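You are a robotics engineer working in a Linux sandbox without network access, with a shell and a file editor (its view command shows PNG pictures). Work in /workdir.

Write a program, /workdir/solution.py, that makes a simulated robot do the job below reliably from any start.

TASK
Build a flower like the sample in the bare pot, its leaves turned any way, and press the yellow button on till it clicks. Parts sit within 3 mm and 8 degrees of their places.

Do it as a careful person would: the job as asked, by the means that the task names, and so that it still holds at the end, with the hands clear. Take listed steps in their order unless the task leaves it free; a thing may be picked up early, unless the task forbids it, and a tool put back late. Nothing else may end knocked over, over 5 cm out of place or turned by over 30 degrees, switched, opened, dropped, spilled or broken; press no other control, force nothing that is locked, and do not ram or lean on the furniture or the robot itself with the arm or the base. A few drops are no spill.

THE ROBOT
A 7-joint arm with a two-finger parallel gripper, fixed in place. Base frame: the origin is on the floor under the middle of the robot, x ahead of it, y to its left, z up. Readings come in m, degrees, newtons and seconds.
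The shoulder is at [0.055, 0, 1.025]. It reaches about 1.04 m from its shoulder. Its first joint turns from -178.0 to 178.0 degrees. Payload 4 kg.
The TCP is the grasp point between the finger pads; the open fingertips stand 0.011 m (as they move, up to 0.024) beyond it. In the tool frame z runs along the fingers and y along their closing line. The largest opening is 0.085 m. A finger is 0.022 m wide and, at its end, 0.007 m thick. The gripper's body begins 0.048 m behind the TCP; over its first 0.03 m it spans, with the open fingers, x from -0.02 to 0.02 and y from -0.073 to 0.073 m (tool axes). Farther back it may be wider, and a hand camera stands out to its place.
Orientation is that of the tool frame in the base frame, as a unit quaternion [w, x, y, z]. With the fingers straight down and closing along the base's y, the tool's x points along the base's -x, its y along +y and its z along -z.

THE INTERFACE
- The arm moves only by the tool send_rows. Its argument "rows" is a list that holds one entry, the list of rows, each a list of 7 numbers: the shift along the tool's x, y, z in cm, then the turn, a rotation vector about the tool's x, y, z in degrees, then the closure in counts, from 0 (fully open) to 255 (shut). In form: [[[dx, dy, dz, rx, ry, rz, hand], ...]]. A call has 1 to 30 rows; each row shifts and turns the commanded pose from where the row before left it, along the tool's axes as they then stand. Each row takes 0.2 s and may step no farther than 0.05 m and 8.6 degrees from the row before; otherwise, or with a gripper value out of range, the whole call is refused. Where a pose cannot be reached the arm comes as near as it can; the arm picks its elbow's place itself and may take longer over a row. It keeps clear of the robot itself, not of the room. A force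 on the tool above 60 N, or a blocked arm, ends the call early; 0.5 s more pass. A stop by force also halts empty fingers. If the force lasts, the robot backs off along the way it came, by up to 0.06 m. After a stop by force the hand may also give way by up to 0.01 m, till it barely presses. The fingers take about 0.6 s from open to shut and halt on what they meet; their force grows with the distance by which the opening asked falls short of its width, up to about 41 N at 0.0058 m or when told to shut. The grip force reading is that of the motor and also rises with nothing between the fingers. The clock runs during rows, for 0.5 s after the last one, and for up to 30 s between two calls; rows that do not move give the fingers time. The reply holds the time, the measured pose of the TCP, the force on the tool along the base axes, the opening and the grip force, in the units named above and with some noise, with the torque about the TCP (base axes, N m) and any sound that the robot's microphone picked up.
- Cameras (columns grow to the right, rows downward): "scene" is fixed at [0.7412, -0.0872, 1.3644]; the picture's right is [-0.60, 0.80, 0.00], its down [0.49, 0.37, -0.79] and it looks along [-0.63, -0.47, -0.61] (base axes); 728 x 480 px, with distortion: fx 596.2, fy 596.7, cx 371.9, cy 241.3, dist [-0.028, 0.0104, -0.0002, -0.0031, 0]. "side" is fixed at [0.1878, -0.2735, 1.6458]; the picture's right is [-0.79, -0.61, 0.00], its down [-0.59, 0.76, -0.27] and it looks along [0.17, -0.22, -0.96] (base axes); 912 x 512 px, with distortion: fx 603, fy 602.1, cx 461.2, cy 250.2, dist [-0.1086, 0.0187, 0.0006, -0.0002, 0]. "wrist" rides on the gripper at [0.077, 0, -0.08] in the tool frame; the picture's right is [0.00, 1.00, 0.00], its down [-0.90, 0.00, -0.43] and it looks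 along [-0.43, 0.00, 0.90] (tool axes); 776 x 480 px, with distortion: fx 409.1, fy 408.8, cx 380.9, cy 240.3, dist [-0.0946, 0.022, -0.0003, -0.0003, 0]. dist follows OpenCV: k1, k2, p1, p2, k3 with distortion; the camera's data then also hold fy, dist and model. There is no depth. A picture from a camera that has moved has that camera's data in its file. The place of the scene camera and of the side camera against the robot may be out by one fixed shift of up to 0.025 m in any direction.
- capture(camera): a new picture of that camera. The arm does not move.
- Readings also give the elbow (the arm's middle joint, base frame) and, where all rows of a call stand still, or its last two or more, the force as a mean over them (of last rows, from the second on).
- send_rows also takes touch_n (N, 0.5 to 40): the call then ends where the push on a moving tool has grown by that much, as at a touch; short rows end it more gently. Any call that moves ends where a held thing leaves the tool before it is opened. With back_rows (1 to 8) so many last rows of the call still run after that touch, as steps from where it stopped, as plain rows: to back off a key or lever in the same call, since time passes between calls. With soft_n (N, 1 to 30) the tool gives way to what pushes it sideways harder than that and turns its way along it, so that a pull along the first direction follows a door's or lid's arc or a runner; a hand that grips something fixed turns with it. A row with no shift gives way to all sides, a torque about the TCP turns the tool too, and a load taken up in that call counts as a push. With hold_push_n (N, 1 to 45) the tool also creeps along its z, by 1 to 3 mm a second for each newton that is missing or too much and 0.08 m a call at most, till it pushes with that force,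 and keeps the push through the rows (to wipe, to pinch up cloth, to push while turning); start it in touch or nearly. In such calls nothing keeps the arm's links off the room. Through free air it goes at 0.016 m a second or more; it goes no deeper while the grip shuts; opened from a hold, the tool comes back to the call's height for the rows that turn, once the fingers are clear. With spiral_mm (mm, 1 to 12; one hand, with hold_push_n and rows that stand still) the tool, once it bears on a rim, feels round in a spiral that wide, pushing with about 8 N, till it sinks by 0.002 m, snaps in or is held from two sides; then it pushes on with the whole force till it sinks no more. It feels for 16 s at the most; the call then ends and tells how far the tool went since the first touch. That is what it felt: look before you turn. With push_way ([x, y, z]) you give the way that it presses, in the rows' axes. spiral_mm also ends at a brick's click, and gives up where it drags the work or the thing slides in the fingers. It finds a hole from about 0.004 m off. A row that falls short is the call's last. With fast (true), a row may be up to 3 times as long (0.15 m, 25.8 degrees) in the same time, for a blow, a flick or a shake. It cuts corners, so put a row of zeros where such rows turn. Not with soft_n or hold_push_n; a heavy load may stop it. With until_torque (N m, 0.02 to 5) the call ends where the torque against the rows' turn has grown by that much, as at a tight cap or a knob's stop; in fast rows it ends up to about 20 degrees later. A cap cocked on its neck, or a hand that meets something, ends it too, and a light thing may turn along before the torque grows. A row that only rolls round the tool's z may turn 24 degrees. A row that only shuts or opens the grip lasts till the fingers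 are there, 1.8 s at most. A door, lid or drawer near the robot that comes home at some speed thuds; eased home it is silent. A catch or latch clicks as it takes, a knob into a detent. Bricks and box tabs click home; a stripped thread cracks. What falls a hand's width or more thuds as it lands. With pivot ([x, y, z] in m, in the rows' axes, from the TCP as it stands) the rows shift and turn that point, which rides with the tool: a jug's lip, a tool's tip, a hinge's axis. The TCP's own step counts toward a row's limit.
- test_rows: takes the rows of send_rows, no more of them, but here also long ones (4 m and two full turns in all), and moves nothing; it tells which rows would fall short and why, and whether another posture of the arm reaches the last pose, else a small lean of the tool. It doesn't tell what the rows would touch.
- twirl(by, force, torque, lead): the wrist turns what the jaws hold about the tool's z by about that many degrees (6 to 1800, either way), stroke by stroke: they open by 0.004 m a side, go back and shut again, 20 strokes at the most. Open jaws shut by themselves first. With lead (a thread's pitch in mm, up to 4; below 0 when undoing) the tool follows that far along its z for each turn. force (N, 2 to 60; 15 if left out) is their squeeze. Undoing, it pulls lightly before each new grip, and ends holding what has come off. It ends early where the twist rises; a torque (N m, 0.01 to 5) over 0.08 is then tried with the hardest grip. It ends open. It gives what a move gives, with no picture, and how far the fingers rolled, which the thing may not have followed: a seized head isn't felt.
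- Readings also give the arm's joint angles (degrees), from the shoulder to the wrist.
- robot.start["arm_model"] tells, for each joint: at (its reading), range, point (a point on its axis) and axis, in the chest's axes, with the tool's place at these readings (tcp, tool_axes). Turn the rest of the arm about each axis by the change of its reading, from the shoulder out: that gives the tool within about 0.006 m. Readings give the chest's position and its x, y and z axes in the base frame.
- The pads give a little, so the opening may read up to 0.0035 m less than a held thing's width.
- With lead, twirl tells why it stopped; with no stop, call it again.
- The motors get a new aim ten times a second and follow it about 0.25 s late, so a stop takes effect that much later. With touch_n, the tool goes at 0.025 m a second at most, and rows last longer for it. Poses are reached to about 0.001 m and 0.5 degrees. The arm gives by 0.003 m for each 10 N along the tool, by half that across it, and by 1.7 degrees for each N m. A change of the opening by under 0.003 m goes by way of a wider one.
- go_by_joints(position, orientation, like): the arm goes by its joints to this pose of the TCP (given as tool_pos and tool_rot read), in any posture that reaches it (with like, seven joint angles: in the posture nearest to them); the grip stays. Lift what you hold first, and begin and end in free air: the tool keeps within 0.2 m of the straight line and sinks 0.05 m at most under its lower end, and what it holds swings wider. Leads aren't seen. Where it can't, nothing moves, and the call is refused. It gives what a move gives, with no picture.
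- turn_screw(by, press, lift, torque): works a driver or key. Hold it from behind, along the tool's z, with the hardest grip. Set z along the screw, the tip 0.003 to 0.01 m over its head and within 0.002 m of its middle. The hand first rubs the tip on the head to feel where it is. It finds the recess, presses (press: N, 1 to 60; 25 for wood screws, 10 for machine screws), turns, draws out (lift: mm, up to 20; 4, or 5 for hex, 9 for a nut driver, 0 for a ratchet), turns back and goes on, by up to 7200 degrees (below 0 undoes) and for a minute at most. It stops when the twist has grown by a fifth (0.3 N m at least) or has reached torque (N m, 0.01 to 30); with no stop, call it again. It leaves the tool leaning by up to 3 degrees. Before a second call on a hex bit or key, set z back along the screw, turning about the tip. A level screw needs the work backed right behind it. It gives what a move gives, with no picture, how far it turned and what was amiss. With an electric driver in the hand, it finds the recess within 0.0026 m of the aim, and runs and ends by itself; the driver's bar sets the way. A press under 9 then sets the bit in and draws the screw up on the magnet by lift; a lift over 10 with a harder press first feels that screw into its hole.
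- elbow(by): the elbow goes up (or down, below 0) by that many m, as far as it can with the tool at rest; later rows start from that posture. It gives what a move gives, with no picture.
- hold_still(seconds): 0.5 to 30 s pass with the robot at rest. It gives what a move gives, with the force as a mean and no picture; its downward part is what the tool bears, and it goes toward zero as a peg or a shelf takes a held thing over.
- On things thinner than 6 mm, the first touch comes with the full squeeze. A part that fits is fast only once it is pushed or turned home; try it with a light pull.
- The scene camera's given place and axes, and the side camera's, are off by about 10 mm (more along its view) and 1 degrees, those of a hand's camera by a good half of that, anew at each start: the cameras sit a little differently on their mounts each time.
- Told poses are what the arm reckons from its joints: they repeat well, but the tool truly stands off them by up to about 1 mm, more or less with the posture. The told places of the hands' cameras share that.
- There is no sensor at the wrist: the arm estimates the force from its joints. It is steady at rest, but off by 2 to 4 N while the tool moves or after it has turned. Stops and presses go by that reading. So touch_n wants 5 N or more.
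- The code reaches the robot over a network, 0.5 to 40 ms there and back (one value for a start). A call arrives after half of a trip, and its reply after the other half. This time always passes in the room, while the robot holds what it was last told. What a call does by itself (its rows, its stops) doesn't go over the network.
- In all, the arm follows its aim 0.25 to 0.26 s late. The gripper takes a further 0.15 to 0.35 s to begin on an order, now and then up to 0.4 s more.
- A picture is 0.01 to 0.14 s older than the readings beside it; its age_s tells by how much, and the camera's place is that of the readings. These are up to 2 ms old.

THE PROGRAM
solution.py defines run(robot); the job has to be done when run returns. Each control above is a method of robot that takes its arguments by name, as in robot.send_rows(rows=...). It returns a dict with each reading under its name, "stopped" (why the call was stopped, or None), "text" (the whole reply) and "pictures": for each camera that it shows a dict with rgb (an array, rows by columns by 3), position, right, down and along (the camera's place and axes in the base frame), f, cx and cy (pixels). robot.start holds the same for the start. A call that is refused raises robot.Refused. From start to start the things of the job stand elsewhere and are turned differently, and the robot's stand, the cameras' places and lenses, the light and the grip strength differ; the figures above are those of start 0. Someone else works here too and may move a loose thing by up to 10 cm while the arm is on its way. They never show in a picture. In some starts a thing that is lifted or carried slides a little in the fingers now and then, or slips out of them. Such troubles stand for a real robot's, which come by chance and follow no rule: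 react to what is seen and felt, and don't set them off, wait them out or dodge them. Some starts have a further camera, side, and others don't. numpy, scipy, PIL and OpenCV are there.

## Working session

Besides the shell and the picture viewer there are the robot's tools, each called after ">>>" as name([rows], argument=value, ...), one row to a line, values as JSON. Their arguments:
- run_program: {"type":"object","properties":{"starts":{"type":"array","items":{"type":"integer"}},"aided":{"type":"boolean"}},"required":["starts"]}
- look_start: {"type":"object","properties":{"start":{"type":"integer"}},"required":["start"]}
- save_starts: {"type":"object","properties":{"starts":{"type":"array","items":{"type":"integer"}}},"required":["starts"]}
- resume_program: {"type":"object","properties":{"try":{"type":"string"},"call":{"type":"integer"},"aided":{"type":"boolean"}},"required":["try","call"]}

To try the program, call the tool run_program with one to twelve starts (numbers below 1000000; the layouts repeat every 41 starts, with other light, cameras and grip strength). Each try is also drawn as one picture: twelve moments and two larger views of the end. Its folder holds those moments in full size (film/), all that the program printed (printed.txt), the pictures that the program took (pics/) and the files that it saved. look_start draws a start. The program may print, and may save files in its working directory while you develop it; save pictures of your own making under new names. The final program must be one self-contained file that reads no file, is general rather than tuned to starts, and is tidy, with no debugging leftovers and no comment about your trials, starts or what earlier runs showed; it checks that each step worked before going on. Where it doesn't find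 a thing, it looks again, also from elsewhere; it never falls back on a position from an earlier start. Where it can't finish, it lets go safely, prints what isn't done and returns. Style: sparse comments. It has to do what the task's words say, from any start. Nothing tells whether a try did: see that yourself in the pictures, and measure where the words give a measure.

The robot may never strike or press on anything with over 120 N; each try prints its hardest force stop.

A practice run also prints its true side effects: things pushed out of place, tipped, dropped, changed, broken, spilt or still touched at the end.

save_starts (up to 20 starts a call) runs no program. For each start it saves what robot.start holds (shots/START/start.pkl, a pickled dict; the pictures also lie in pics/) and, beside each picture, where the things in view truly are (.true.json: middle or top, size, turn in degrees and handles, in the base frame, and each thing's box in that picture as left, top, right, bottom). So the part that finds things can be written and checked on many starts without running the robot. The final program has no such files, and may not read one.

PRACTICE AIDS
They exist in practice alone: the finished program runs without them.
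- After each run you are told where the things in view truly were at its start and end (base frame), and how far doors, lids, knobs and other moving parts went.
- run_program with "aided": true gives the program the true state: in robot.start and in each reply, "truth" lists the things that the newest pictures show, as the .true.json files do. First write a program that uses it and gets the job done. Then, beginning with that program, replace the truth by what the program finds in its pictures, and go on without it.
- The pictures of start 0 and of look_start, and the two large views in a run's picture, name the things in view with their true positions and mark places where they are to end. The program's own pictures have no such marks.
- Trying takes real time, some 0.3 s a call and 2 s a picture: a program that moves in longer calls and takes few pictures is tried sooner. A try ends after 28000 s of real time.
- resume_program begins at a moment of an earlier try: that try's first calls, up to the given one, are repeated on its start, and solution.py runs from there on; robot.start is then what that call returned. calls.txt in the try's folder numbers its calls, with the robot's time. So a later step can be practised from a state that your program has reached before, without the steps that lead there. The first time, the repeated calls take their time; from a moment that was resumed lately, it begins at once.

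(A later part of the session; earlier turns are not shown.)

>>> run_program(starts=[30,31,33,35,36,37,38,39,40,43], aided=true)

```text
start 30: the program ran to its end; ended at 246 s after 185 calls; force stops 0; side effects: none; picture: runs/022_start30/film.png
truly, at the start (base frame, m): flower pot middle [0.583, 0.04, 0.788], turned 117.0 degrees; flower stem middle [0.563, 0.221, 0.833], turned -35.0 degrees; stem bead middle [0.642, -0.068, 0.773], turned 127.0 degrees; leaf pair middle [0.513, 0.125, 0.766], turned 11.0 degrees; stem bead middle [0.685, 0.006, 0.773], turned -83.0 degrees; leaf pair middle [0.426, 0.095, 0.766], turned 149.0 degrees; petal ring middle [0.764, -0.168, 0.766], turned -10.0 degrees; flower button middle [0.503, 0.308, 0.769], turned 157.0 degrees; drying block middle [0.563, 0.221, 0.774], turned -35.0 degrees; sample flower middle [0.8, -0.027, 0.843], turned -42.0 degrees
truly, at the end (base frame, m): flower pot middle [0.583, 0.04, 0.788], turned 117.0 degrees; flower stem middle [0.583, 0.041, 0.851], turned -53.0 degrees; stem bead middle [0.583, 0.04, 0.829], turned 81.0 degrees; leaf pair middle [0.584, 0.04, 0.848], turned -78.0 degrees; stem bead middle [0.583, 0.04, 0.868], turned -21.0 degrees; leaf pair middle [0.583, 0.041, 0.887], turned -175.0 degrees; petal ring middle [0.583, 0.04, 0.9], turned 6.0 degrees; flower button middle [0.583, 0.04, 0.917], turned 167.0 degrees; drying block middle [0.563, 0.221, 0.774], turned -35.0 degrees; sample flower middle [0.8, -0.027, 0.843], turned -42.0 degrees; flat paintbrush middle [0.725, 0.235, 0.772], turned 45.0 degrees; clay heart middle [0.714, 0.338, 0.774], turned -135.0 degrees; clay flower middle [0.826, 0.305, 0.789], turned -135.0 degrees
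truly, parts that move: silver bottle flip lid turns from 0 (shut) to 150 (open) degrees: -0 at the start, -0 to -0 on the way, -0 at the end; raw sienna bottle flip lid turns from 0 (shut) to 150 (open) degrees: 0 at the start, 0 to 0 on the way, 0 at the end
The flower is built and the button clicked.

start 31: the program ran to its end; ended at 212 s after 181 calls; force stops 0; side effects: none; picture: runs/022_start31/film.png
truly, at the start (base frame, m): flower pot middle [0.639, 0.088, 0.788], turned -42.0 degrees; flower stem middle [0.558, 0.166, 0.833], turned -17.0 degrees; stem bead middle [0.602, -0.007, 0.773], turned 154.0 degrees; leaf pair middle [0.506, 0.235, 0.766], turned 47.0 degrees; stem bead middle [0.808, -0.112, 0.773], turned 135.0 degrees; leaf pair middle [0.495, 0.032, 0.766], turned 137.0 degrees; petal ring middle [0.672, -0.117, 0.766], turned -74.0 degrees; flower button middle [0.397, 0.055, 0.769], turned -144.0 degrees; drying block middle [0.558, 0.167, 0.774], turned -17.0 degrees; water pot middle [0.572, 0.479, 0.8], turned -135.0 degrees
truly, at the end (base frame, m): flower pot middle [0.639, 0.088, 0.788], turned -42.0 degrees; flower stem middle [0.639, 0.088, 0.851], turned -26.0 degrees; stem bead middle [0.639, 0.087, 0.829], turned 134.0 degrees; leaf pair middle [0.639, 0.088, 0.887], turned 99.0 degrees; stem bead middle [0.639, 0.088, 0.868], turned 140.0 degrees; leaf pair middle [0.639, 0.087, 0.848], turned -171.0 degrees; petal ring middle [0.639, 0.088, 0.9], turned -54.0 degrees; flower button middle [0.639, 0.088, 0.917], turned 157.0 degrees; sample flower middle [0.784, 0.011, 0.843], turned -21.0 degrees; drying block middle [0.558, 0.167, 0.774], turned -17.0 degrees; flat paintbrush middle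 [0.689, 0.27, 0.772], turned 45.0 degrees; right table drawer middle [0.685, 0.063, 0.653], slid to 0.0 (shut 0.0, open 0.33); clay heart middle [0.679, 0.373, 0.774], turned -135.0 degrees; clay flower middle [0.791, 0.34, 0.789], turned -135.0 degrees; silver bottle flip lid middle [0.849, 0.382, 0.872], turned to -0.0 degrees (shut 0.0, open 150.0); paint cap middle [0.849, 0.382, 0.861], turned -135.0 degrees
truly, parts that move: right table drawer slides from 0 (shut) to 330 (open) mm: 0 at the start, 0 to 0 on the way, 0 at the end; silver bottle flip lid turns from 0 (shut) to 150 (open) degrees: -0 at the start, -0 to -0 on the way, -0 at the end
The flower is built and the button clicked.

start 33: the program ran to its end; ended at 222 s after 182 calls; force stops 0; side effects: none; picture: runs/022_start33/film.png
truly, at the start (base frame, m): flower pot middle [0.699, -0.04, 0.788], turned -122.0 degrees; flower stem middle [0.615, 0.196, 0.833], turned -46.0 degrees; stem bead middle [0.669, 0.117, 0.773], turned 73.0 degrees; leaf pair middle [0.526, -0.013, 0.766], turned 45.0 degrees; stem bead middle [0.665, -0.125, 0.773], turned -112.0 degrees; leaf pair middle [0.471, 0.073, 0.766], turned 92.0 degrees; petal ring middle [0.762, -0.17, 0.766], turned 110.0 degrees; flower button middle [0.601, 0.091, 0.769], turned -119.0 degrees
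truly, at the end (base frame, m): flower pot middle [0.699, -0.04, 0.788], turned -122.0 degrees; flower stem middle [0.699, -0.04, 0.851], turned -69.0 degrees; stem bead middle [0.699, -0.04, 0.868], turned 134.0 degrees; leaf pair middle [0.699, -0.04, 0.848], turned -4.0 degrees; stem bead middle [0.699, -0.04, 0.829], turned -163.0 degrees; leaf pair middle [0.699, -0.04, 0.887], turned -4.0 degrees; petal ring middle [0.699, -0.04, 0.9], turned 120.0 degrees; flower button middle [0.699, -0.04, 0.917], turned -161.0 degrees; sample flower middle [0.862, -0.064, 0.843], turned -40.0 degrees; drying block middle [0.615, 0.197, 0.774], turned -46.0 degrees; flat paintbrush middle [0.76, 0.2, 0.772], turned 45.0 degrees; red paint dish middle [0.976, -0.198, 0.773], turned -135.0 degrees; clay heart middle [0.749, 0.303, 0.774], turned -135.0 degrees; clay flower middle [0.861, 0.269, 0.789], turned -135.0 degrees; blank canvas middle [1.054, -0.021, 0.768], turned -47.0 degrees; silver bottle flip lid middle [0.92, 0.312, 0.872], turned to -0.0 degrees (shut 0.0, open 150.0)
truly, parts that move: right table drawer slides from 0 (shut) to 330 (open) mm: 0 at the start, 0 to 0 on the way, 0 at the end; silver bottle flip lid turns from 0 (shut) to 150 (open) degrees: -0 at the start, -0 to -0 on the way, -0 at the end; raw sienna bottle flip lid turns from 0 (shut) to 150 (open) degrees: 0 at the start, 0 to 0 on the way, 0 at the end
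The flower is built and the button clicked.

start 35: the program ran to its end; ended at 254 s after 208 calls; force stops 0; side effects: none; picture: runs/022_start35/film.png
truly, at the start (base frame, m): flower pot middle [0.467, -0.401, 0.788], turned -72.0 degrees; flower stem middle [0.455, -0.229, 0.833], turned -83.0 degrees; stem bead middle [0.234, -0.655, 0.773], turned 66.0 degrees; leaf pair middle [0.32, -0.303, 0.766], turned 128.0 degrees; stem bead middle [0.291, -0.221, 0.773], turned -40.0 degrees; leaf pair middle [0.458, -0.137, 0.766], turned -172.0 degrees; petal ring middle [0.329, -0.573, 0.766], turned -68.0 degrees; flower button middle [0.372, -0.385, 0.769], turned -115.0 degrees; sample flower middle [0.448, -0.537, 0.843], turned -85.0 degrees; drying block middle [0.455, -0.229, 0.774], turned -83.0 degrees
truly, at the end (base frame, m): flower pot middle [0.467, -0.401, 0.788], turned -72.0 degrees; flower stem middle [0.467, -0.4, 0.851], turned -97.0 degrees; stem bead middle [0.467, -0.4, 0.829], turned 95.0 degrees; leaf pair middle [0.466, -0.4, 0.848], turned 136.0 degrees; stem bead middle [0.466, -0.4, 0.868], turned 28.0 degrees; leaf pair middle [0.467, -0.4, 0.887], turned -149.0 degrees; petal ring middle [0.467, -0.4, 0.9], turned -68.0 degrees; flower button middle [0.467, -0.4, 0.917], turned -149.0 degrees; sample flower middle [0.448, -0.537, 0.843], turned -85.0 degrees; flat paintbrush middle [0.578, -0.297, 0.772], turned 0.0 degrees; drying block middle [0.455, -0.229, 0.774], turned -83.0 degrees; silver bottle flip lid middle [0.77, -0.33, 0.872], turned to -0.0 degrees (shut 0.0, open 150.0); clay flower middle [0.699, -0.319, 0.789], turned 180.0 degrees; paint cap middle [0.771, -0.331, 0.861],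 turned 180.0 degrees; clay heart middle [0.644, -0.216, 0.774], turned 180.0 degrees; silver paint bottle middle [0.771, -0.331, 0.819], turned 180.0 degrees
truly, parts that move: silver bottle flip lid turns from 0 (shut) to 150 (open) degrees: -0 at the start, -0 to -0 on the way, -0 at the end; stone taupe bottle flip lid turns from 0 (shut) to 150 (open) degrees: -0 at the start, -0 to -0 on the way, -0 at the end; snow white bottle flip lid turns from 0 (shut) to 150 (open) degrees: -0 at the start, -0 to -0 on the way, -0 at the end
The flower is built and the button clicked.

start 36: the program ran to its end; ended at 212 s after 180 calls; force stops 0; side effects: none; picture: runs/022_start36/film.png
truly, at the start (base frame, m): flower pot middle [0.73, 0.099, 0.788], turned -36.0 degrees; flower stem middle [0.588, 0.221, 0.833], turned -51.0 degrees; stem bead middle [0.527, 0.061, 0.773], turned 106.0 degrees; leaf pair middle [0.436, 0.135, 0.766], turned -57.0 degrees; stem bead middle [0.649, 0.004, 0.773], turned 116.0 degrees; leaf pair middle [0.552, 0.146, 0.766], turned 122.0 degrees; petal ring middle [0.748, -0.105, 0.766], turned 79.0 degrees; flower button middle [0.661, 0.159, 0.769], turned -3.0 degrees; drying block middle [0.588, 0.221, 0.774], turned -51.0 degrees; water pot middle [0.643, 0.479, 0.8], turned -135.0 degrees; tea biscuit middle [0.556, 0.61, 0.792], turned -138.0 degrees; tea biscuit middle [0.572, 0.604, 0.79], turned -138.0 degrees
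truly, at the end (base frame, m): flower pot middle [0.73, 0.099, 0.788], turned -36.0 degrees; flower stem middle [0.73, 0.099, 0.851], turned -66.0 degrees; stem bead middle [0.73, 0.099, 0.868], turned 70.0 degrees; leaf pair middle [0.73, 0.098, 0.848], turned 8.0 degrees; stem bead middle [0.73, 0.099, 0.829], turned 90.0 degrees; leaf pair middle [0.731, 0.099, 0.887], turned 63.0 degrees; petal ring middle [0.73, 0.099, 0.9], turned 96.0 degrees; flower button middle [0.73, 0.099, 0.917], turned 41.0 degrees; sample flower middle [0.844, -0.002, 0.843], turned -47.0 degrees; flat paintbrush middle [0.76, 0.27, 0.772], turned 45.0 degrees; drying block middle [0.588, 0.221, 0.774], turned -51.0 degrees; clay heart middle [0.749, 0.373, 0.774], turned -135.0 degrees; clay flower middle [0.861, 0.34, 0.789], turned -135.0 degrees; silver bottle flip lid middle [0.92, 0.382, 0.872], turned to -0.0 degrees (shut 0.0, open 150.0); paint cap middle [0.92, 0.382, 0.861], turned -135.0 degrees; silver paint bottle middle [0.92, 0.382, 0.819], turned -135.0 degrees
truly, parts that move: silver bottle flip lid turns from 0 (shut) to 150 (open) degrees: -0 at the start, -0 to -0 on the way, -0 at the end
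The flower is built and the button clicked.

start 37: the program ran to its end; ended at 231 s after 204 calls; force stops 0; side effects: none; picture: runs/022_start37/film.png
truly, at the start (base frame, m): flower pot middle [0.472, 0.455, 0.788], turned 83.0 degrees; flower stem middle [0.22, 0.469, 0.833], turned 28.0 degrees; stem bead middle [0.201, 0.39, 0.773], turned 115.0 degrees; leaf pair middle [0.372, 0.358, 0.766], turned -1.0 degrees; stem bead middle [0.393, 0.296, 0.773], turned 131.0 degrees; leaf pair middle [0.24, 0.324, 0.766], turned -178.0 degrees; petal ring middle [0.664, 0.386, 0.766], turned 111.0 degrees; flower button middle [0.51, 0.301, 0.769], turned -65.0 degrees; sample flower middle [0.59, 0.524, 0.843], turned 3.0 degrees; drying block middle [0.22, 0.469, 0.774], turned 28.0 degrees
truly, at the end (base frame, m): flower pot middle [0.472, 0.455, 0.788], turned 83.0 degrees; flower stem middle [0.471, 0.455, 0.851], turned 4.0 degrees; stem bead middle [0.472, 0.455, 0.868], turned 82.0 degrees; leaf pair middle [0.472, 0.455, 0.848], turned 45.0 degrees; stem bead middle [0.472, 0.455, 0.829], turned 90.0 degrees; leaf pair middle [0.471, 0.455, 0.887], turned -133.0 degrees; petal ring middle [0.472, 0.456, 0.9], turned 123.0 degrees; flower button middle [0.471, 0.455, 0.917], turned -79.0 degrees; sample flower middle [0.59, 0.524, 0.843], turned 3.0 degrees; flat paintbrush middle [0.347, 0.628, 0.772], turned 90.0 degrees; drying block middle [0.22, 0.469, 0.774], turned 28.0 degrees; clay flower middle [0.369, 0.749, 0.789], turned -90.0 degrees; clay heart middle [0.266, 0.694, 0.774], turned -90.0 degrees; red paint dish middle [0.78, 0.5, 0.773], turned -90.0 degrees; silver bottle flip lid middle [0.38, 0.821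, 0.872], turned to -0.0 degrees (shut 0.0, open 150.0); paint cap middle [0.38, 0.821, 0.861], turned -90.0 degrees
truly, parts that move: silver bottle flip lid turns from 0 (shut) to 150 (open) degrees: -0 at the start, -0 to -0 on the way, -0 at the end
The flower is built and the button clicked.

start 38: the program ran to its end; ended at 220 s after 178 calls; force stops 0; side effects: none; picture: runs/022_start38/film.png
truly, at the start (base frame, m): flower pot middle [0.48, -0.468, 0.788], turned 99.0 degrees; flower stem middle [0.481, -0.288, 0.833], turned -120.0 degrees; stem bead middle [0.34, -0.573, 0.773], turned -131.0 degrees; leaf pair middle [0.332, -0.226, 0.766], turned 84.0 degrees; stem bead middle [0.377, -0.505, 0.773], turned -11.0 degrees; leaf pair middle [0.323, -0.371, 0.766], turned 110.0 degrees; petal ring middle [0.345, -0.707, 0.766], turned -38.0 degrees; flower button middle [0.378, -0.464, 0.769], turned -85.0 degrees
truly, at the end (base frame, m): flower pot middle [0.48, -0.468, 0.788], turned 99.0 degrees; flower stem middle [0.48, -0.468, 0.851], turned -118.0 degrees; stem bead middle [0.48, -0.468, 0.829], turned -91.0 degrees; leaf pair middle [0.48, -0.468, 0.848], turned 132.0 degrees; stem bead middle [0.481, -0.468, 0.868], turned 61.0 degrees; leaf pair middle [0.481, -0.469, 0.887], turned 132.0 degrees; petal ring middle [0.48, -0.469, 0.9], turned -13.0 degrees; flower button middle [0.481, -0.469, 0.917], turned -127.0 degrees; sample flower middle [0.473, -0.596, 0.843], turned -87.0 degrees; flat paintbrush middle [0.628, -0.397, 0.772], turned 0.0 degrees; drying block middle [0.481, -0.288, 0.774], turned -120.0 degrees; clay heart middle [0.694, -0.316, 0.774], turned 180.0 degrees; clay flower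 middle [0.749, -0.419, 0.789], turned 180.0 degrees; silver bottle flip lid middle [0.82, -0.43, 0.872], turned to -0.0 degrees (shut 0.0, open 150.0); paint cap middle [0.821, -0.431, 0.861], turned 180.0 degrees; silver paint bottle middle [0.821, -0.431, 0.819], turned 180.0 degrees
truly, parts that move: right table drawer slides from 0 (shut) to 330 (open) mm: 0 at the start, 0 to 0 on the way, 0 at the end; silver bottle flip lid turns from 0 (shut) to 150 (open) degrees: -0 at the start, -0 to -0 on the way, -0 at the end
The flower is built and the button clicked.

start 39: the program ran to its end; ended at 214 s after 183 calls; force stops 0; side effects: none; picture: runs/022_start39/film.png
truly, at the start (base frame, m): flower pot middle [0.677, 0.203, 0.788], turned 167.0 degrees; flower stem middle [0.544, 0.318, 0.833], turned -41.0 degrees; stem bead middle [0.39, 0.277, 0.773], turned -26.0 degrees; leaf pair middle [0.469, 0.241, 0.766], turned -159.0 degrees; stem bead middle [0.557, 0.189, 0.773], turned -60.0 degrees; leaf pair middle [0.428, 0.132, 0.766], turned -33.0 degrees; petal ring middle [0.592, 0.083, 0.766], turned -48.0 degrees; flower button middle [0.658, -0.106, 0.769], turned -125.0 degrees; drying block middle [0.544, 0.318, 0.774], turned -41.0 degrees
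truly, at the end (base frame, m): flower pot middle [0.677, 0.203, 0.788], turned 167.0 degrees; flower stem middle [0.678, 0.204, 0.851], turned -56.0 degrees; stem bead middle [0.678, 0.204, 0.868], turned -12.0 degrees; leaf pair middle [0.678, 0.203, 0.887], turned -161.0 degrees; stem bead middle [0.677, 0.203, 0.829], turned -92.0 degrees; leaf pair middle [0.678, 0.204, 0.848], turned 19.0 degrees; petal ring middle [0.678, 0.203, 0.9], turned -68.0 degrees; flower button middle [0.678, 0.204, 0.917], turned -92.0 degrees; sample flower middle [0.744, 0.066, 0.843], turned -55.0 degrees; flat paintbrush middle [0.689, 0.341, 0.772], turned 45.0 degrees; drying block middle [0.544, 0.318, 0.774], turned -41.0 degrees; silver bottle flip lid middle [0.849, 0.453, 0.872], turned to -0.0 degrees (shut 0.0, open 150.0); clay flower middle [0.791, 0.411, 0.789], turned -135.0 degrees; paint cap middle [0.849, 0.453, 0.861], turned -135.0 degrees; clay heart middle [0.679, 0.444, 0.774], turned -135.0 degrees; silver paint bottle middle [0.849, 0.453, 0.819], turned -135.0 degrees
truly, parts that move: silver bottle flip lid turns from 0 (shut) to 150 (open) degrees: -0 at the start, -0 to -0 on the way, -0 at the end; raw sienna bottle flip lid turns from 0 (shut) to 150 (open) degrees: 0 at the start, 0 to 0 on the way, 0 at the end
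The flower is built and the button clicked.

start 40: the program ran to its end; ended at 231 s after 181 calls; force stops 0; side effects: none; picture: runs/022_start40/film.png
truly, at the start (base frame, m): flower pot middle [0.622, 0.073, 0.788], turned -1.0 degrees; flower stem middle [0.541, 0.201, 0.833], turned -39.0 degrees; stem bead middle [0.62, -0.067, 0.773], turned -58.0 degrees; leaf pair middle [0.448, 0.182, 0.766], turned 140.0 degrees; stem bead middle [0.466, 0.099, 0.773], turned 67.0 degrees; leaf pair middle [0.445, 0.052, 0.766], turned 130.0 degrees; petal ring middle [0.742, -0.159, 0.766], turned -26.0 degrees; flower button middle [0.532, 0.013, 0.769], turned -57.0 degrees; drying block middle [0.541, 0.201, 0.774], turned -39.0 degrees; sample flower middle [0.791, -0.022, 0.843], turned -74.0 degrees
truly, at the end (base frame, m): flower pot middle [0.622, 0.073, 0.788], turned -1.0 degrees; flower stem middle [0.622, 0.072, 0.851], turned -54.0 degrees; stem bead middle [0.622, 0.073, 0.829], turned -63.0 degrees; leaf pair middle [0.621, 0.072, 0.848], turned 161.0 degrees; stem bead middle [0.621, 0.072, 0.868], turned 36.0 degrees; leaf pair middle [0.622, 0.072, 0.887], turned -173.0 degrees; petal ring middle [0.622, 0.072, 0.9], turned -5.0 degrees; flower button middle [0.622, 0.072, 0.917], turned -132.0 degrees; drying block middle [0.541, 0.201, 0.774], turned -39.0 degrees; sample flower middle [0.791, -0.022, 0.843], turned -74.0 degrees; flat paintbrush middle [0.725, 0.235, 0.772], turned 45.0 degrees; clay heart middle [0.714, 0.338, 0.774], turned -135.0 degrees; clay flower middle [0.826, 0.305, 0.789], turned -135.0 degrees; silver bottle flip lid middle [0.884, 0.347, 0.872], turned to -0.0 degrees (shut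 0.0, open 150.0); paint cap middle [0.885, 0.347, 0.861], turned -135.0 degrees; water pot middle [0.607, 0.443, 0.8], turned -135.0 degrees
truly, parts that move: silver bottle flip lid turns from 0 (shut) to 150 (open) degrees: -0 at the start, -0 to -0 on the way, -0 at the end
The flower is built and the button clicked.

start 43: the program ran to its end; ended at 241 s after 202 calls; force stops 0; side effects: none; picture: runs/022_start43/film.png
truly, at the start (base frame, m): flower pot middle [0.641, 0.154, 0.788], turned 29.0 degrees; flower stem middle [0.507, 0.267, 0.833], turned -16.0 degrees; stem bead middle [0.416, 0.089, 0.773], turned -87.0 degrees; leaf pair middle [0.433, 0.188, 0.766], turned -29.0 degrees; stem bead middle [0.809, -0.037, 0.773], turned -1.0 degrees; leaf pair middle [0.356, 0.141, 0.766], turned -74.0 degrees; petal ring middle [0.673, -0.129, 0.766], turned -130.0 degrees; flower button middle [0.614, -0.026, 0.769], turned -124.0 degrees; drying block middle [0.507, 0.267, 0.774], turned -16.0 degrees; flat paintbrush middle [0.654, 0.306, 0.772], turned 45.0 degrees; clay heart middle [0.643, 0.409, 0.774], turned -135.0 degrees; water pot middle [0.537, 0.514, 0.8], turned -135.0 degrees; clay flower middle [0.755, 0.375, 0.789], turned -135.0 degrees; sample flower middle [0.722, 0.043, 0.843], turned -45.0 degrees; silver bottle flip lid middle [0.814, 0.418, 0.872], turned to -0.0 degrees (shut 0.0, open 150.0); paint cap middle [0.814, 0.418, 0.861], turned -135.0 degrees
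truly, at the end (base frame, m): flower pot middle [0.641, 0.154, 0.788], turned 29.0 degrees; flower stem middle [0.641, 0.155, 0.851], turned -32.0 degrees; stem bead middle [0.641, 0.155, 0.829], turned -33.0 degrees; leaf pair middle [0.642, 0.155, 0.848], turned 15.0 degrees; stem bead middle [0.641, 0.156, 0.868], turned -26.0 degrees; leaf pair middle [0.641, 0.155, 0.887], turned -166.0 degrees; petal ring middle [0.641, 0.155, 0.9], turned -103.0 degrees; flower button middle [0.641, 0.155, 0.917], turned -88.0 degrees; sample flower middle [0.722, 0.043, 0.843], turned -45.0 degrees; flat paintbrush middle [0.654, 0.306, 0.772], turned 45.0 degrees; drying block middle [0.507, 0.267, 0.774], turned -16.0 degrees; silver bottle flip lid middle [0.814, 0.418, 0.872], turned to -0.0 degrees (shut 0.0, open 150.0); clay flower middle [0.755, 0.375, 0.789], turned -135.0 degrees; paint cap middle [0.814, 0.418, 0.861], turned -135.0 degrees; clay heart middle [0.643, 0.409, 0.774], turned -135.0 degrees; silver paint bottle middle [0.814, 0.418, 0.819], turned -135.0 degrees
truly, parts that move: silver bottle flip lid turns from 0 (shut) to 150 (open) degrees: -0 at the start, -0 to -0 on the way, -0 at the end
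The flower is built and the button clicked.
```

```bash
cd /workdir && for s in 30 31 33 35 36 37 38 39 40 43; do echo "== $s: $(grep -c elbow runs/022_start$s/dbg.txt) elbow, $(grep -c go_by runs/022_start$s/dbg.txt) joints, next: $(grep score_next runs/022_start$s/dbg.txt | awk '{printf "%s%s ", substr($3,1,1),$4}') $(grep cpu runs/022_start$s/dbg.txt)"; grep -E "None$|SLID|>>> T|misfit|stopped in" runs/022_start$s/dbg.txt | grep -v "0.009[0-9]$\|0.010[0-9]$" | cut -c1-140 | head -8; done
```

```text
== 30: 10 elbow, 2 joints, next: s1.06 b0.67 l0.86 b0.63 l0.86 p0.99 b0.89  cpu 26 calls 185
  misfit 0.76 9
>>> The flower is built and the button clicked.
== 31: 10 elbow, 0 joints, next: s1.00 b0.69 l0.85 b0.76 l0.81 p0.94 b0.93  cpu 27 calls 181
  misfit 0.57 9
   [44] send_rows stopped in row 9: the force on the tool changed by None [0.6395, 0.0877, 0.8967] [0.7, 0.1, -0.2] 0.01
   [45] send_rows stopped in row 2: the force on the tool changed by None [0.64, 0.0881, 0.8967] [0.2, 0.1, 0.4] 0.01
>>> The flower is built and the button clicked.
== 33: 9 elbow, 0 joints, next: s1.04 b0.66 l0.82 b0.62 b0.69 l0.80 p0.95 b0.95  cpu 28 calls 182
  misfit 0.45 9
>>> The flower is built and the button clicked.
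== 35: 12 elbow, 0 joints, next: s0.99 b0.69 l0.81 b0.66 l0.80 p0.90 b0.84  cpu 42 calls 208
  misfit 0.53 9
  [184] confirm button None
>>> The flower is built and the button clicked.
== 36: 8 elbow, 0 joints, next: s1.09 b0.72 l0.89 b0.65 l0.82 p1.00 b0.92  cpu 31 calls 180
  misfit 0.52 9
>>> The flower is built and the button clicked.
== 37: 9 elbow, 0 joints, next: s1.01 b0.69 l0.89 b0.72 l0.85 p0.84 b0.81  cpu 27 calls 204
  misfit 0.81 9
   [111] send_rows stopped in row 3: the force on the tool changed by None [0.4746, 0.4545, 0.9392] [0.1, 0.4, 0.2] 0.0209
   [112] send_rows stopped in row 3: the force on the tool changed by None [0.4741, 0.4538, 0.9393] [1.2, -0.4, -0.8] 0.0209
   [185] send_rows stopped in row 4: the force on the tool changed by None [0.4705, 0.4553, 0.9427] [0.6, 0.7, 1.8] 0.0255
   [186] send_rows stopped in row 3: the force on the tool changed by None [0.4703, 0.4549, 0.9423] [1.5, -0.6, 2.4] 0.0255
>>> The flower is built and the button clicked.
== 38: 7 elbow, 0 joints, next: s1.02 b0.70 l0.86 b0.67 l0.82 p1.02 b0.98  cpu 31 calls 178
  misfit 0.68 9
>>> The flower is built and the button clicked.
== 39: 9 elbow, 0 joints, next: s1.05 b0.73 l0.86 b0.65 l0.80 p0.98 b1.00  cpu 29 calls 183
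  misfit 0.46 9
  [83] held 0.94 foot [-3.9, -0.1, 24.0] pitch 10.3 SLID err [0.8, 0.7, 0.9] tilt 0
>>> The flower is built and the button clicked.
== 40: 9 elbow, 1 joints, next: s1.03 b0.70 l0.83 b0.65 l0.74 p0.92 b0.93  cpu 29 calls 181
  misfit 0.55 9
   [45] send_rows stopped in row 9: the force on the tool changed by None [0.6228, 0.0724, 0.8973] [-1.2, 0.3, 1.3] 0.01
   [46] send_rows stopped in row 2: the force on the tool changed by None [0.6233, 0.0729, 0.8973] [1.1, 0.0, -0.2] 0.01
>>> The flower is built and the button clicked.
== 43: 8 elbow, 0 joints, next: s1.07 b0.69 l0.86 b0.81 l0.78 p0.93 b1.07  cpu 35 calls 202
  misfit 0.28 9
>>> The flower is built and the button clicked.
```

```bash
cd /workdir; wc -l dev/*.py; cat dev/mk.sh; cat dev/a_head.py dev/b_arm.py dev/c_view.py
```

```text
    49 dev/a_head.py
   120 dev/b_arm.py
   115 dev/c_view.py
    14 dev/common.py
   145 dev/d_parts.py
   253 dev/e_find.py
     2 dev/ed.py
    46 dev/exp2.py
   120 dev/exp3.py
   163 dev/f_bench.py
   490 dev/g_build.py
    40 dev/lib.py
    13 dev/m1.py
    17 dev/m2.py
    15 dev/mkheld.py
     8 dev/mont.py
    57 dev/motion.py
    12 dev/show.py
    36 dev/t_cal.py
    29 dev/t_col.py
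    33 dev/t_design.py
    13 dev/t_end.py
    28 dev/t_feat.py
    18 dev/t_find.py
    21 dev/t_held.py
    15 dev/t_held2.py
     9 dev/t_held3.py
    23 dev/t_hold.py
    10 dev/t_ov.py
    36 dev/t_pad.py
    24 dev/t_res.py
    40 dev/t_shape.py
    37 dev/t_shapefit.py
    22 dev/t_sq.py
    21 dev/t_stock.py
    18 dev/t_tip.py
    25 dev/x_fingers.py
    62 dev/z_debug.py
    23 dev/z_drop.py
    15 dev/z_probe.py
  2237 total
#!/bin/sh
cd /workdir/dev; cat a_head.py b_arm.py c_view.py d_parts.py e_find.py f_bench.py g_build.py "$@" > ../solution.py; python -m py_compile ../solution.py && wc -l ../solution.py
"""Builds the toy flower: stem into the pot, bead, leaves, bead, leaves, petals, button."""
from dataclasses import dataclass, replace
from itertools import islice

import cv2
import numpy as np
from scipy.optimize import least_squares
from scipy.spatial.transform import Rotation as Rot

UP = np.array([0.0, 0.0, 1.0])

# The arm and the hand (m).
SHOULDER = np.array([0.055, 0.0, 1.025])
UPPER_ARM, FOREARM, WRIST_TO_TCP = 0.4208, 0.3144, 0.3095
TIP, PALM, HALF_PAD, FULL_GAP = 0.024, 0.048, 0.011, 0.0853
EYE = np.array([0.077, 0.0, -0.08])


class Trouble(Exception):
    """A step did not work out."""


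class Lost(Trouble):
    """A thing was searched for in vain."""


def unit(v):
    return v / (np.linalg.norm(v, axis=-1, keepdims=True) + 1e-12)


def wrap(degrees):
    return (degrees + 180) % 360 - 180


def heading(degrees):
    return np.array([np.cos(np.radians(degrees)), np.sin(np.radians(degrees)), 0.0])


def bearing(p):
    return np.degrees(np.arctan2(p[1] - SHOULDER[1], p[0] - SHOULDER[0]))


def apart(a, b):
    return float(np.hypot(a[0] - b[0], a[1] - b[1]))


def at_height(p, z):
    return np.array([p[0], p[1], z])


def orient(yaw, pitch=0.0, roll=0.0):
    """Fingers down, the hand's camera towards yaw, the fingertips swung under it by pitch."""
    return Rot.from_euler("ZYX", [yaw, -pitch, 180 + roll], degrees=True)


def angles(R):
    yaw, pitch, roll = R.as_euler("ZYX", degrees=True)
    return np.array([yaw, -pitch, wrap(roll - 180)])


def strain(p, R):
    """Below 1 where the arm reaches the pose with its elbow up; the less, the easier."""
    w = p - R.apply([0, 0, WRIST_TO_TCP]) - SHOULDER
    d = np.linalg.norm(w)
    slope = np.arcsin(w[2] / d) - np.arccos(np.clip((d * d + FOREARM**2 - UPPER_ARM**2) / (2 * d * FOREARM), -1, 1))
    forearm = R.inv().apply(np.cos(slope) * unit(w * [1, 1, 0]) + np.sin(slope) * UP)
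    bend = np.degrees(np.arccos(forearm[2]))
    twist = max(abs(np.degrees(np.arctan2(forearm[1], forearm[0]))), abs(wrap(angles(R)[0] - bearing(w + SHOULDER))))
    return max((d - 0.62) / 0.1, (0.36 - d) / 0.1, (bend - 82) / 30, (34 - bend) / 22, twist / 150)


def hand_outline(gap):
    """Points on the underside of the fingers, the knuckles, the body and the cameras."""
    g = gap / 2
    slabs = [(-0.011, 0.011, g + 0.008, TIP), (-0.011, 0.011, g + 0.016, 0.017), (-0.014, 0.014, g + 0.018, 0.0),
             (-0.02, 0.02, g + 0.04, -0.018), (-0.02, 0.02, max(0.073, g + 0.04), -0.045),
             (-0.058, 0.105, 0.023, -0.087), (-0.058, 0.105, 0.04, -0.12), (-0.042, 0.082, 0.047, -0.145),
             (-0.042, 0.082, 0.047, -0.175)] + [(-0.047, 0.047, 0.047, z) for z in (-0.21, -0.25, -0.29, -0.33)]
    return np.array([(x, y, z) for x0, x1, w, z in slabs
                     for x in np.linspace(x0, x1, int((x1 - x0) / 0.008) + 2)
                     for y in np.linspace(-w, w, int(w / 0.004) + 2)])


def clearance(points, columns):
    """The least distance from the points to upright columns (x, y, radius, top)."""
    if not len(columns):
        return 1.0
    x, y, radius, top = np.array(columns).T[:, :, None]
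    return float(np.maximum(np.hypot(points[:, 0] - x, points[:, 1] - y) - radius, points[:, 2] - top).min())


class Arm:
    """Moves the tool to poses in the base frame and keeps track of the commanded pose."""

    def __init__(self, robot):
        self.robot, self.closure, self.heard = robot, 0, ""
        self.note(robot.start)
        self.resync()

    def note(self, reply):
        w, x, y, z = reply["tool_rot"]
        self.reply, self.p, self.R = reply, np.array(reply["tool_pos"]), Rot.from_quat([x, y, z, w])
        self.gap = reply["finger_gap"]
        self.heard += str(reply.get("heard", ""))

    def resync(self):
        self.aim_p, self.aim_R = self.p, self.R
        self.goal_p, self.goal_R = self.p, self.R

    def path(self, p, R, step):
        """Poses to p, R that swing the wrist round the robot and never wind joint 7 past its end."""
        def state(q, Q, twist):
            w = q - Q.apply([0, 0, WRIST_TO_TCP])
            yaw, pitch, roll = angles(Q)
            return np.array([apart(w, SHOULDER), bearing(w), q[2], twist + wrap(yaw - bearing(w) - twist), pitch, roll])

        a = state(self.aim_p, self.aim_R, np.clip(self.reply["joint angles"][6], -60, 60))
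        b = state(p, R, 0.0)
        b[1] = a[1] + wrap(b[1] - a[1])
        n = 1
        while True:
            s = a + np.linspace(0, 1, n + 1)[:, None] * (b - a)
            Rs = Rot.from_euler("ZYX", np.c_[s[:, 1] + s[:, 3], -s[:, 4], 180 + s[:, 5]], degrees=True)
            swing = np.radians(s[:, 1])
            ps = np.c_[SHOULDER[0] + s[:, 0] * np.cos(swing), SHOULDER[1] + s[:, 0] * np.sin(swing), s[:, 2]]
            ps[:, :2] += Rs.apply([0, 0, WRIST_TO_TCP])[:, :2]
            excess = max(np.linalg.norm(np.diff(ps, axis=0), axis=1).max() / step,
                         np.degrees((Rs[:-1].inv() * Rs[1:]).magnitude()).max() / 8.2)
            if excess <= 1:
                return ps, Rs
            n = max(n + 1, int(n * excess))

    def go(self, p, R=None, step=0.045, rest=0, touch=None):
        """Returns whether the tool got there, and was not stopped on the way."""
        p, R = np.array(p, float), self.goal_R if R is None else R
        self.goal_p, self.goal_R = p, R
        ps, Rs = self.path(p, R, step)
        back = Rs[:-1].inv()
        rows = np.c_[100 * back.apply(np.diff(ps, axis=0)), (back * Rs[1:]).as_rotvec(degrees=True)].tolist()
        rows = [row + [self.closure] for row in rows + [[0.0] * 6] * rest]
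        options = {"touch_n": touch} if touch else {}
        for k in range(0, len(rows), 30):
            self.note(self.robot.send_rows(rows=[rows[k:k + 30]], **options))
            if "out of reach" in self.reply["text"]:
                self.resync()
                raise Trouble("a pose was out of reach")
            if self.reply["stopped"]:
                line = p - ps[0]
                along = ps[0] + line * np.clip((self.p - ps[0]) @ line / (line @ line + 1e-12), 0, 1)
                self.aim_p = along if np.linalg.norm(along - self.p) < 0.002 else self.p
                self.aim_R = self.R
                return False
        # In free air the readings slowly pull the reckoned command back to the truth.
        gain = 0.0 if touch else 0.3 if np.linalg.norm(self.p - p) < 0.002 else 0.8
        self.aim_p = p + gain * (self.p - p)
        self.aim_R = Rot.from_rotvec(gain * (self.R * R.inv()).as_rotvec()) * R
        return True

    def to_height(self, z, **options):
        return self.go(at_height(self.goal_p, z), **options)

    def set_gap(self, gap):
        """Takes effect with the next move."""
        self.closure = int(round(np.clip(255 * (1 - gap / FULL_GAP), 0, 255)))

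    def grip(self, gap):
        self.set_gap(gap)
        self.note(self.robot.send_rows(rows=[[[0.0] * 6 + [self.closure]]]))



def ramp(x, low, high):
    return np.clip((x - low) / (high - low), 0, 1)


class View:
    """A picture with its camera; mount (a shift and a turn in the camera's axes) corrects the told place."""

    def __init__(self, picture, mount=np.zeros(6)):
        self.told = np.array(picture["position"]), np.array([picture[k] for k in ("right", "down", "along")])
        self.focus = np.array([picture["f"], picture.get("fy", picture["f"])])
        self.middle = np.array([picture["cx"], picture["cy"]])
        self.dist = np.array(picture.get("dist", np.zeros(5)), float)
        self.rgb = cv2.GaussianBlur(picture["rgb"].astype(np.float32), (0, 0), 0.7)
        self.size = np.array(self.rgb.shape[1::-1])
        self.free = np.ones(self.rgb.shape[:2], np.float32)
        r, g, b = cv2.split(np.log(self.rgb + 8))
        red, blue = r - g, b - g
        self.colour = {"red": red,
                       "green": ramp(-red, 0.0, 0.25) * ramp(-blue, 0.03, 0.15),
                       "pink": ramp(blue, -0.14, 0.0) * ramp(red, 0.05, 0.15),
                       "yellow": ramp(-blue - red, 0.25, 0.6) * ramp(red, -0.2, -0.05)}
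        self.remount(mount)

    def remount(self, mount):
        eye, axes = self.told
        self.eye = eye + mount[:3] @ axes
        self.axes = Rot.from_rotvec(mount[3:]).as_matrix().T @ axes

    def project(self, points):
        q = (points - self.eye) @ self.axes.T
        depth = np.maximum(q[..., 2], 1e-3)
        x, y = np.clip(q[..., 0] / depth, -1.6, 1.6), np.clip(q[..., 1] / depth, -1.6, 1.6)
        k1, k2, p1, p2, k3 = self.dist
        r2 = x * x + y * y
        scale = 1 + r2 * (k1 + r2 * (k2 + r2 * k3))
        return np.stack([x * scale + 2 * p1 * x * y + p2 * (r2 + 2 * x * x),
                         y * scale + 2 * p2 * x * y + p1 * (r2 + 2 * y * y)], -1) * self.focus + self.middle

    def on_plane(self, pixels, z):
        flat = ((np.asarray(pixels, float) - self.middle) / self.focus).reshape(-1, 1, 2)
        rays = np.c_[cv2.undistortPoints(flat, np.eye(3), self.dist)[:, 0], np.ones(len(flat))] @ self.axes
        points = self.eye + rays * (z - self.eye[2]) / np.minimum(rays[:, 2:], -1e-3)
        return points.reshape(np.shape(pixels)[:-1] + (3,))

    def within(self, pixels, margin=3):
        return np.all((pixels > margin) & (pixels < self.size - margin), -1)

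    def sample(self, image, pixels):
        flat = pixels.reshape(-1, 2)
        grid = np.resize(flat, (len(flat) // 1000 + 1, 1000, 2)).astype(np.float32)
        values = cv2.remap(image, grid, None, cv2.INTER_LINEAR, borderMode=cv2.BORDER_REPLICATE)
        return values.reshape((-1,) + image.shape[2:])[:len(flat)].reshape(pixels.shape[:-1] + image.shape[2:])

    def shows(self, points):
        pixels = self.project(points)
        return self.within(pixels) & (self.sample(self.free, pixels) > 0.5)

    def draw(self, image, pieces, value, corner=(0, 0), grow=0):
        """Fills the outlines of convex pieces."""
        for piece in pieces:
            hull = cv2.convexHull(np.round(16 * (self.project(piece) - corner)).astype(np.int32))
            cv2.fillConvexPoly(image, hull, value, shift=4)
            if grow:
                cv2.polylines(image, [hull], True, value, 2 * grow, shift=4)

    def normals(self, points, tangents):
        along = unit(self.project(points + 1e-4 * tangents) - self.project(points) + 1e-9)
        return along[..., ::-1] * [1, -1]

    def contrast(self, pixels, normals, reach=1.3):
        """From 0 to 1: how clearly an edge runs through each pixel, across its normal."""
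        a, b = (self.sample(self.rgb, pixels + side * reach * normals) for side in (1, -1))
        step = np.linalg.norm(a - b, axis=-1) / ((a + b).mean(-1) / 2 + 25)
        return step / (step + 0.18) * self.within(pixels)

    def snap(self, pixels, normals, reach):
        """The nearest clear edge along each normal, and its weight."""
        offsets = np.arange(-reach - 1.5, reach + 1.6, 0.5)
        profile = self.sample(self.rgb, pixels[:, None] + offsets[:, None] * normals[:, None])
        step = np.linalg.norm(profile[:, 4:] - profile[:, :-4], axis=-1) / (profile.mean((1, 2))[:, None] + 25)
        left, peak, right = step[:, :-2], step[:, 1:-1], step[:, 2:]
        offsets = offsets[3:-3]
        merit = np.where((peak >= left) & (peak > right), peak / (peak + 0.18), 0)
        merit = merit * np.exp(-0.5 * (offsets / reach) ** 2)
        k = np.arange(len(pixels)), merit.argmax(1)
        found = merit[k] > 0
        shift = offsets[k[1]] + 0.25 * found * (right[k] - left[k]) / np.maximum(2 * peak[k] - left[k] - right[k], 1e-6)
        weight = ramp(peak[k], 0.03, 0.18) * found * self.within(pixels, reach + 3)
        return pixels + shift[:, None] * normals, weight


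def settle_edges(views, edges_of, u, reaches=(4, 3, 2, 1.5)):
    """Fits u (in units of its prior spread) so that edges_of(u), one array a view, lie on the pictures' edges."""
    def pixels(u):
        return np.vstack([view.project(edges[:, :3]) for view, edges in zip(views, edges_of(u))])

    for reach in reaches:
        normals, targets, weights = [], [], []
        for view, edges in zip(views, edges_of(u)):
            normals.append(view.normals(edges[:, :3], edges[:, 3:6]))
            target, weight = view.snap(view.project(edges[:, :3]), normals[-1], reach)
            targets.append(target)
            weights.append(weight)
        normals, targets, weights = np.vstack(normals), np.vstack(targets), np.concatenate(weights)
        here = pixels(u)
        miss = ((targets - here) * normals).sum(1)
        slope = np.stack([((pixels(u + 0.01 * e) - here) * normals).sum(1) / 0.01 for e in np.eye(len(u))], 1)
        change = np.zeros(len(u))
        for _ in range(5):
            w = 0.5 * weights / (1 + ((miss - slope @ change) / (0.35 * reach)) ** 2)
            change = np.linalg.solve(slope.T * w @ slope + np.eye(len(u)), slope.T * w @ miss - u)
        u = u + change
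    return u, weights * (np.abs(miss - slope @ change) < 1.0)
```

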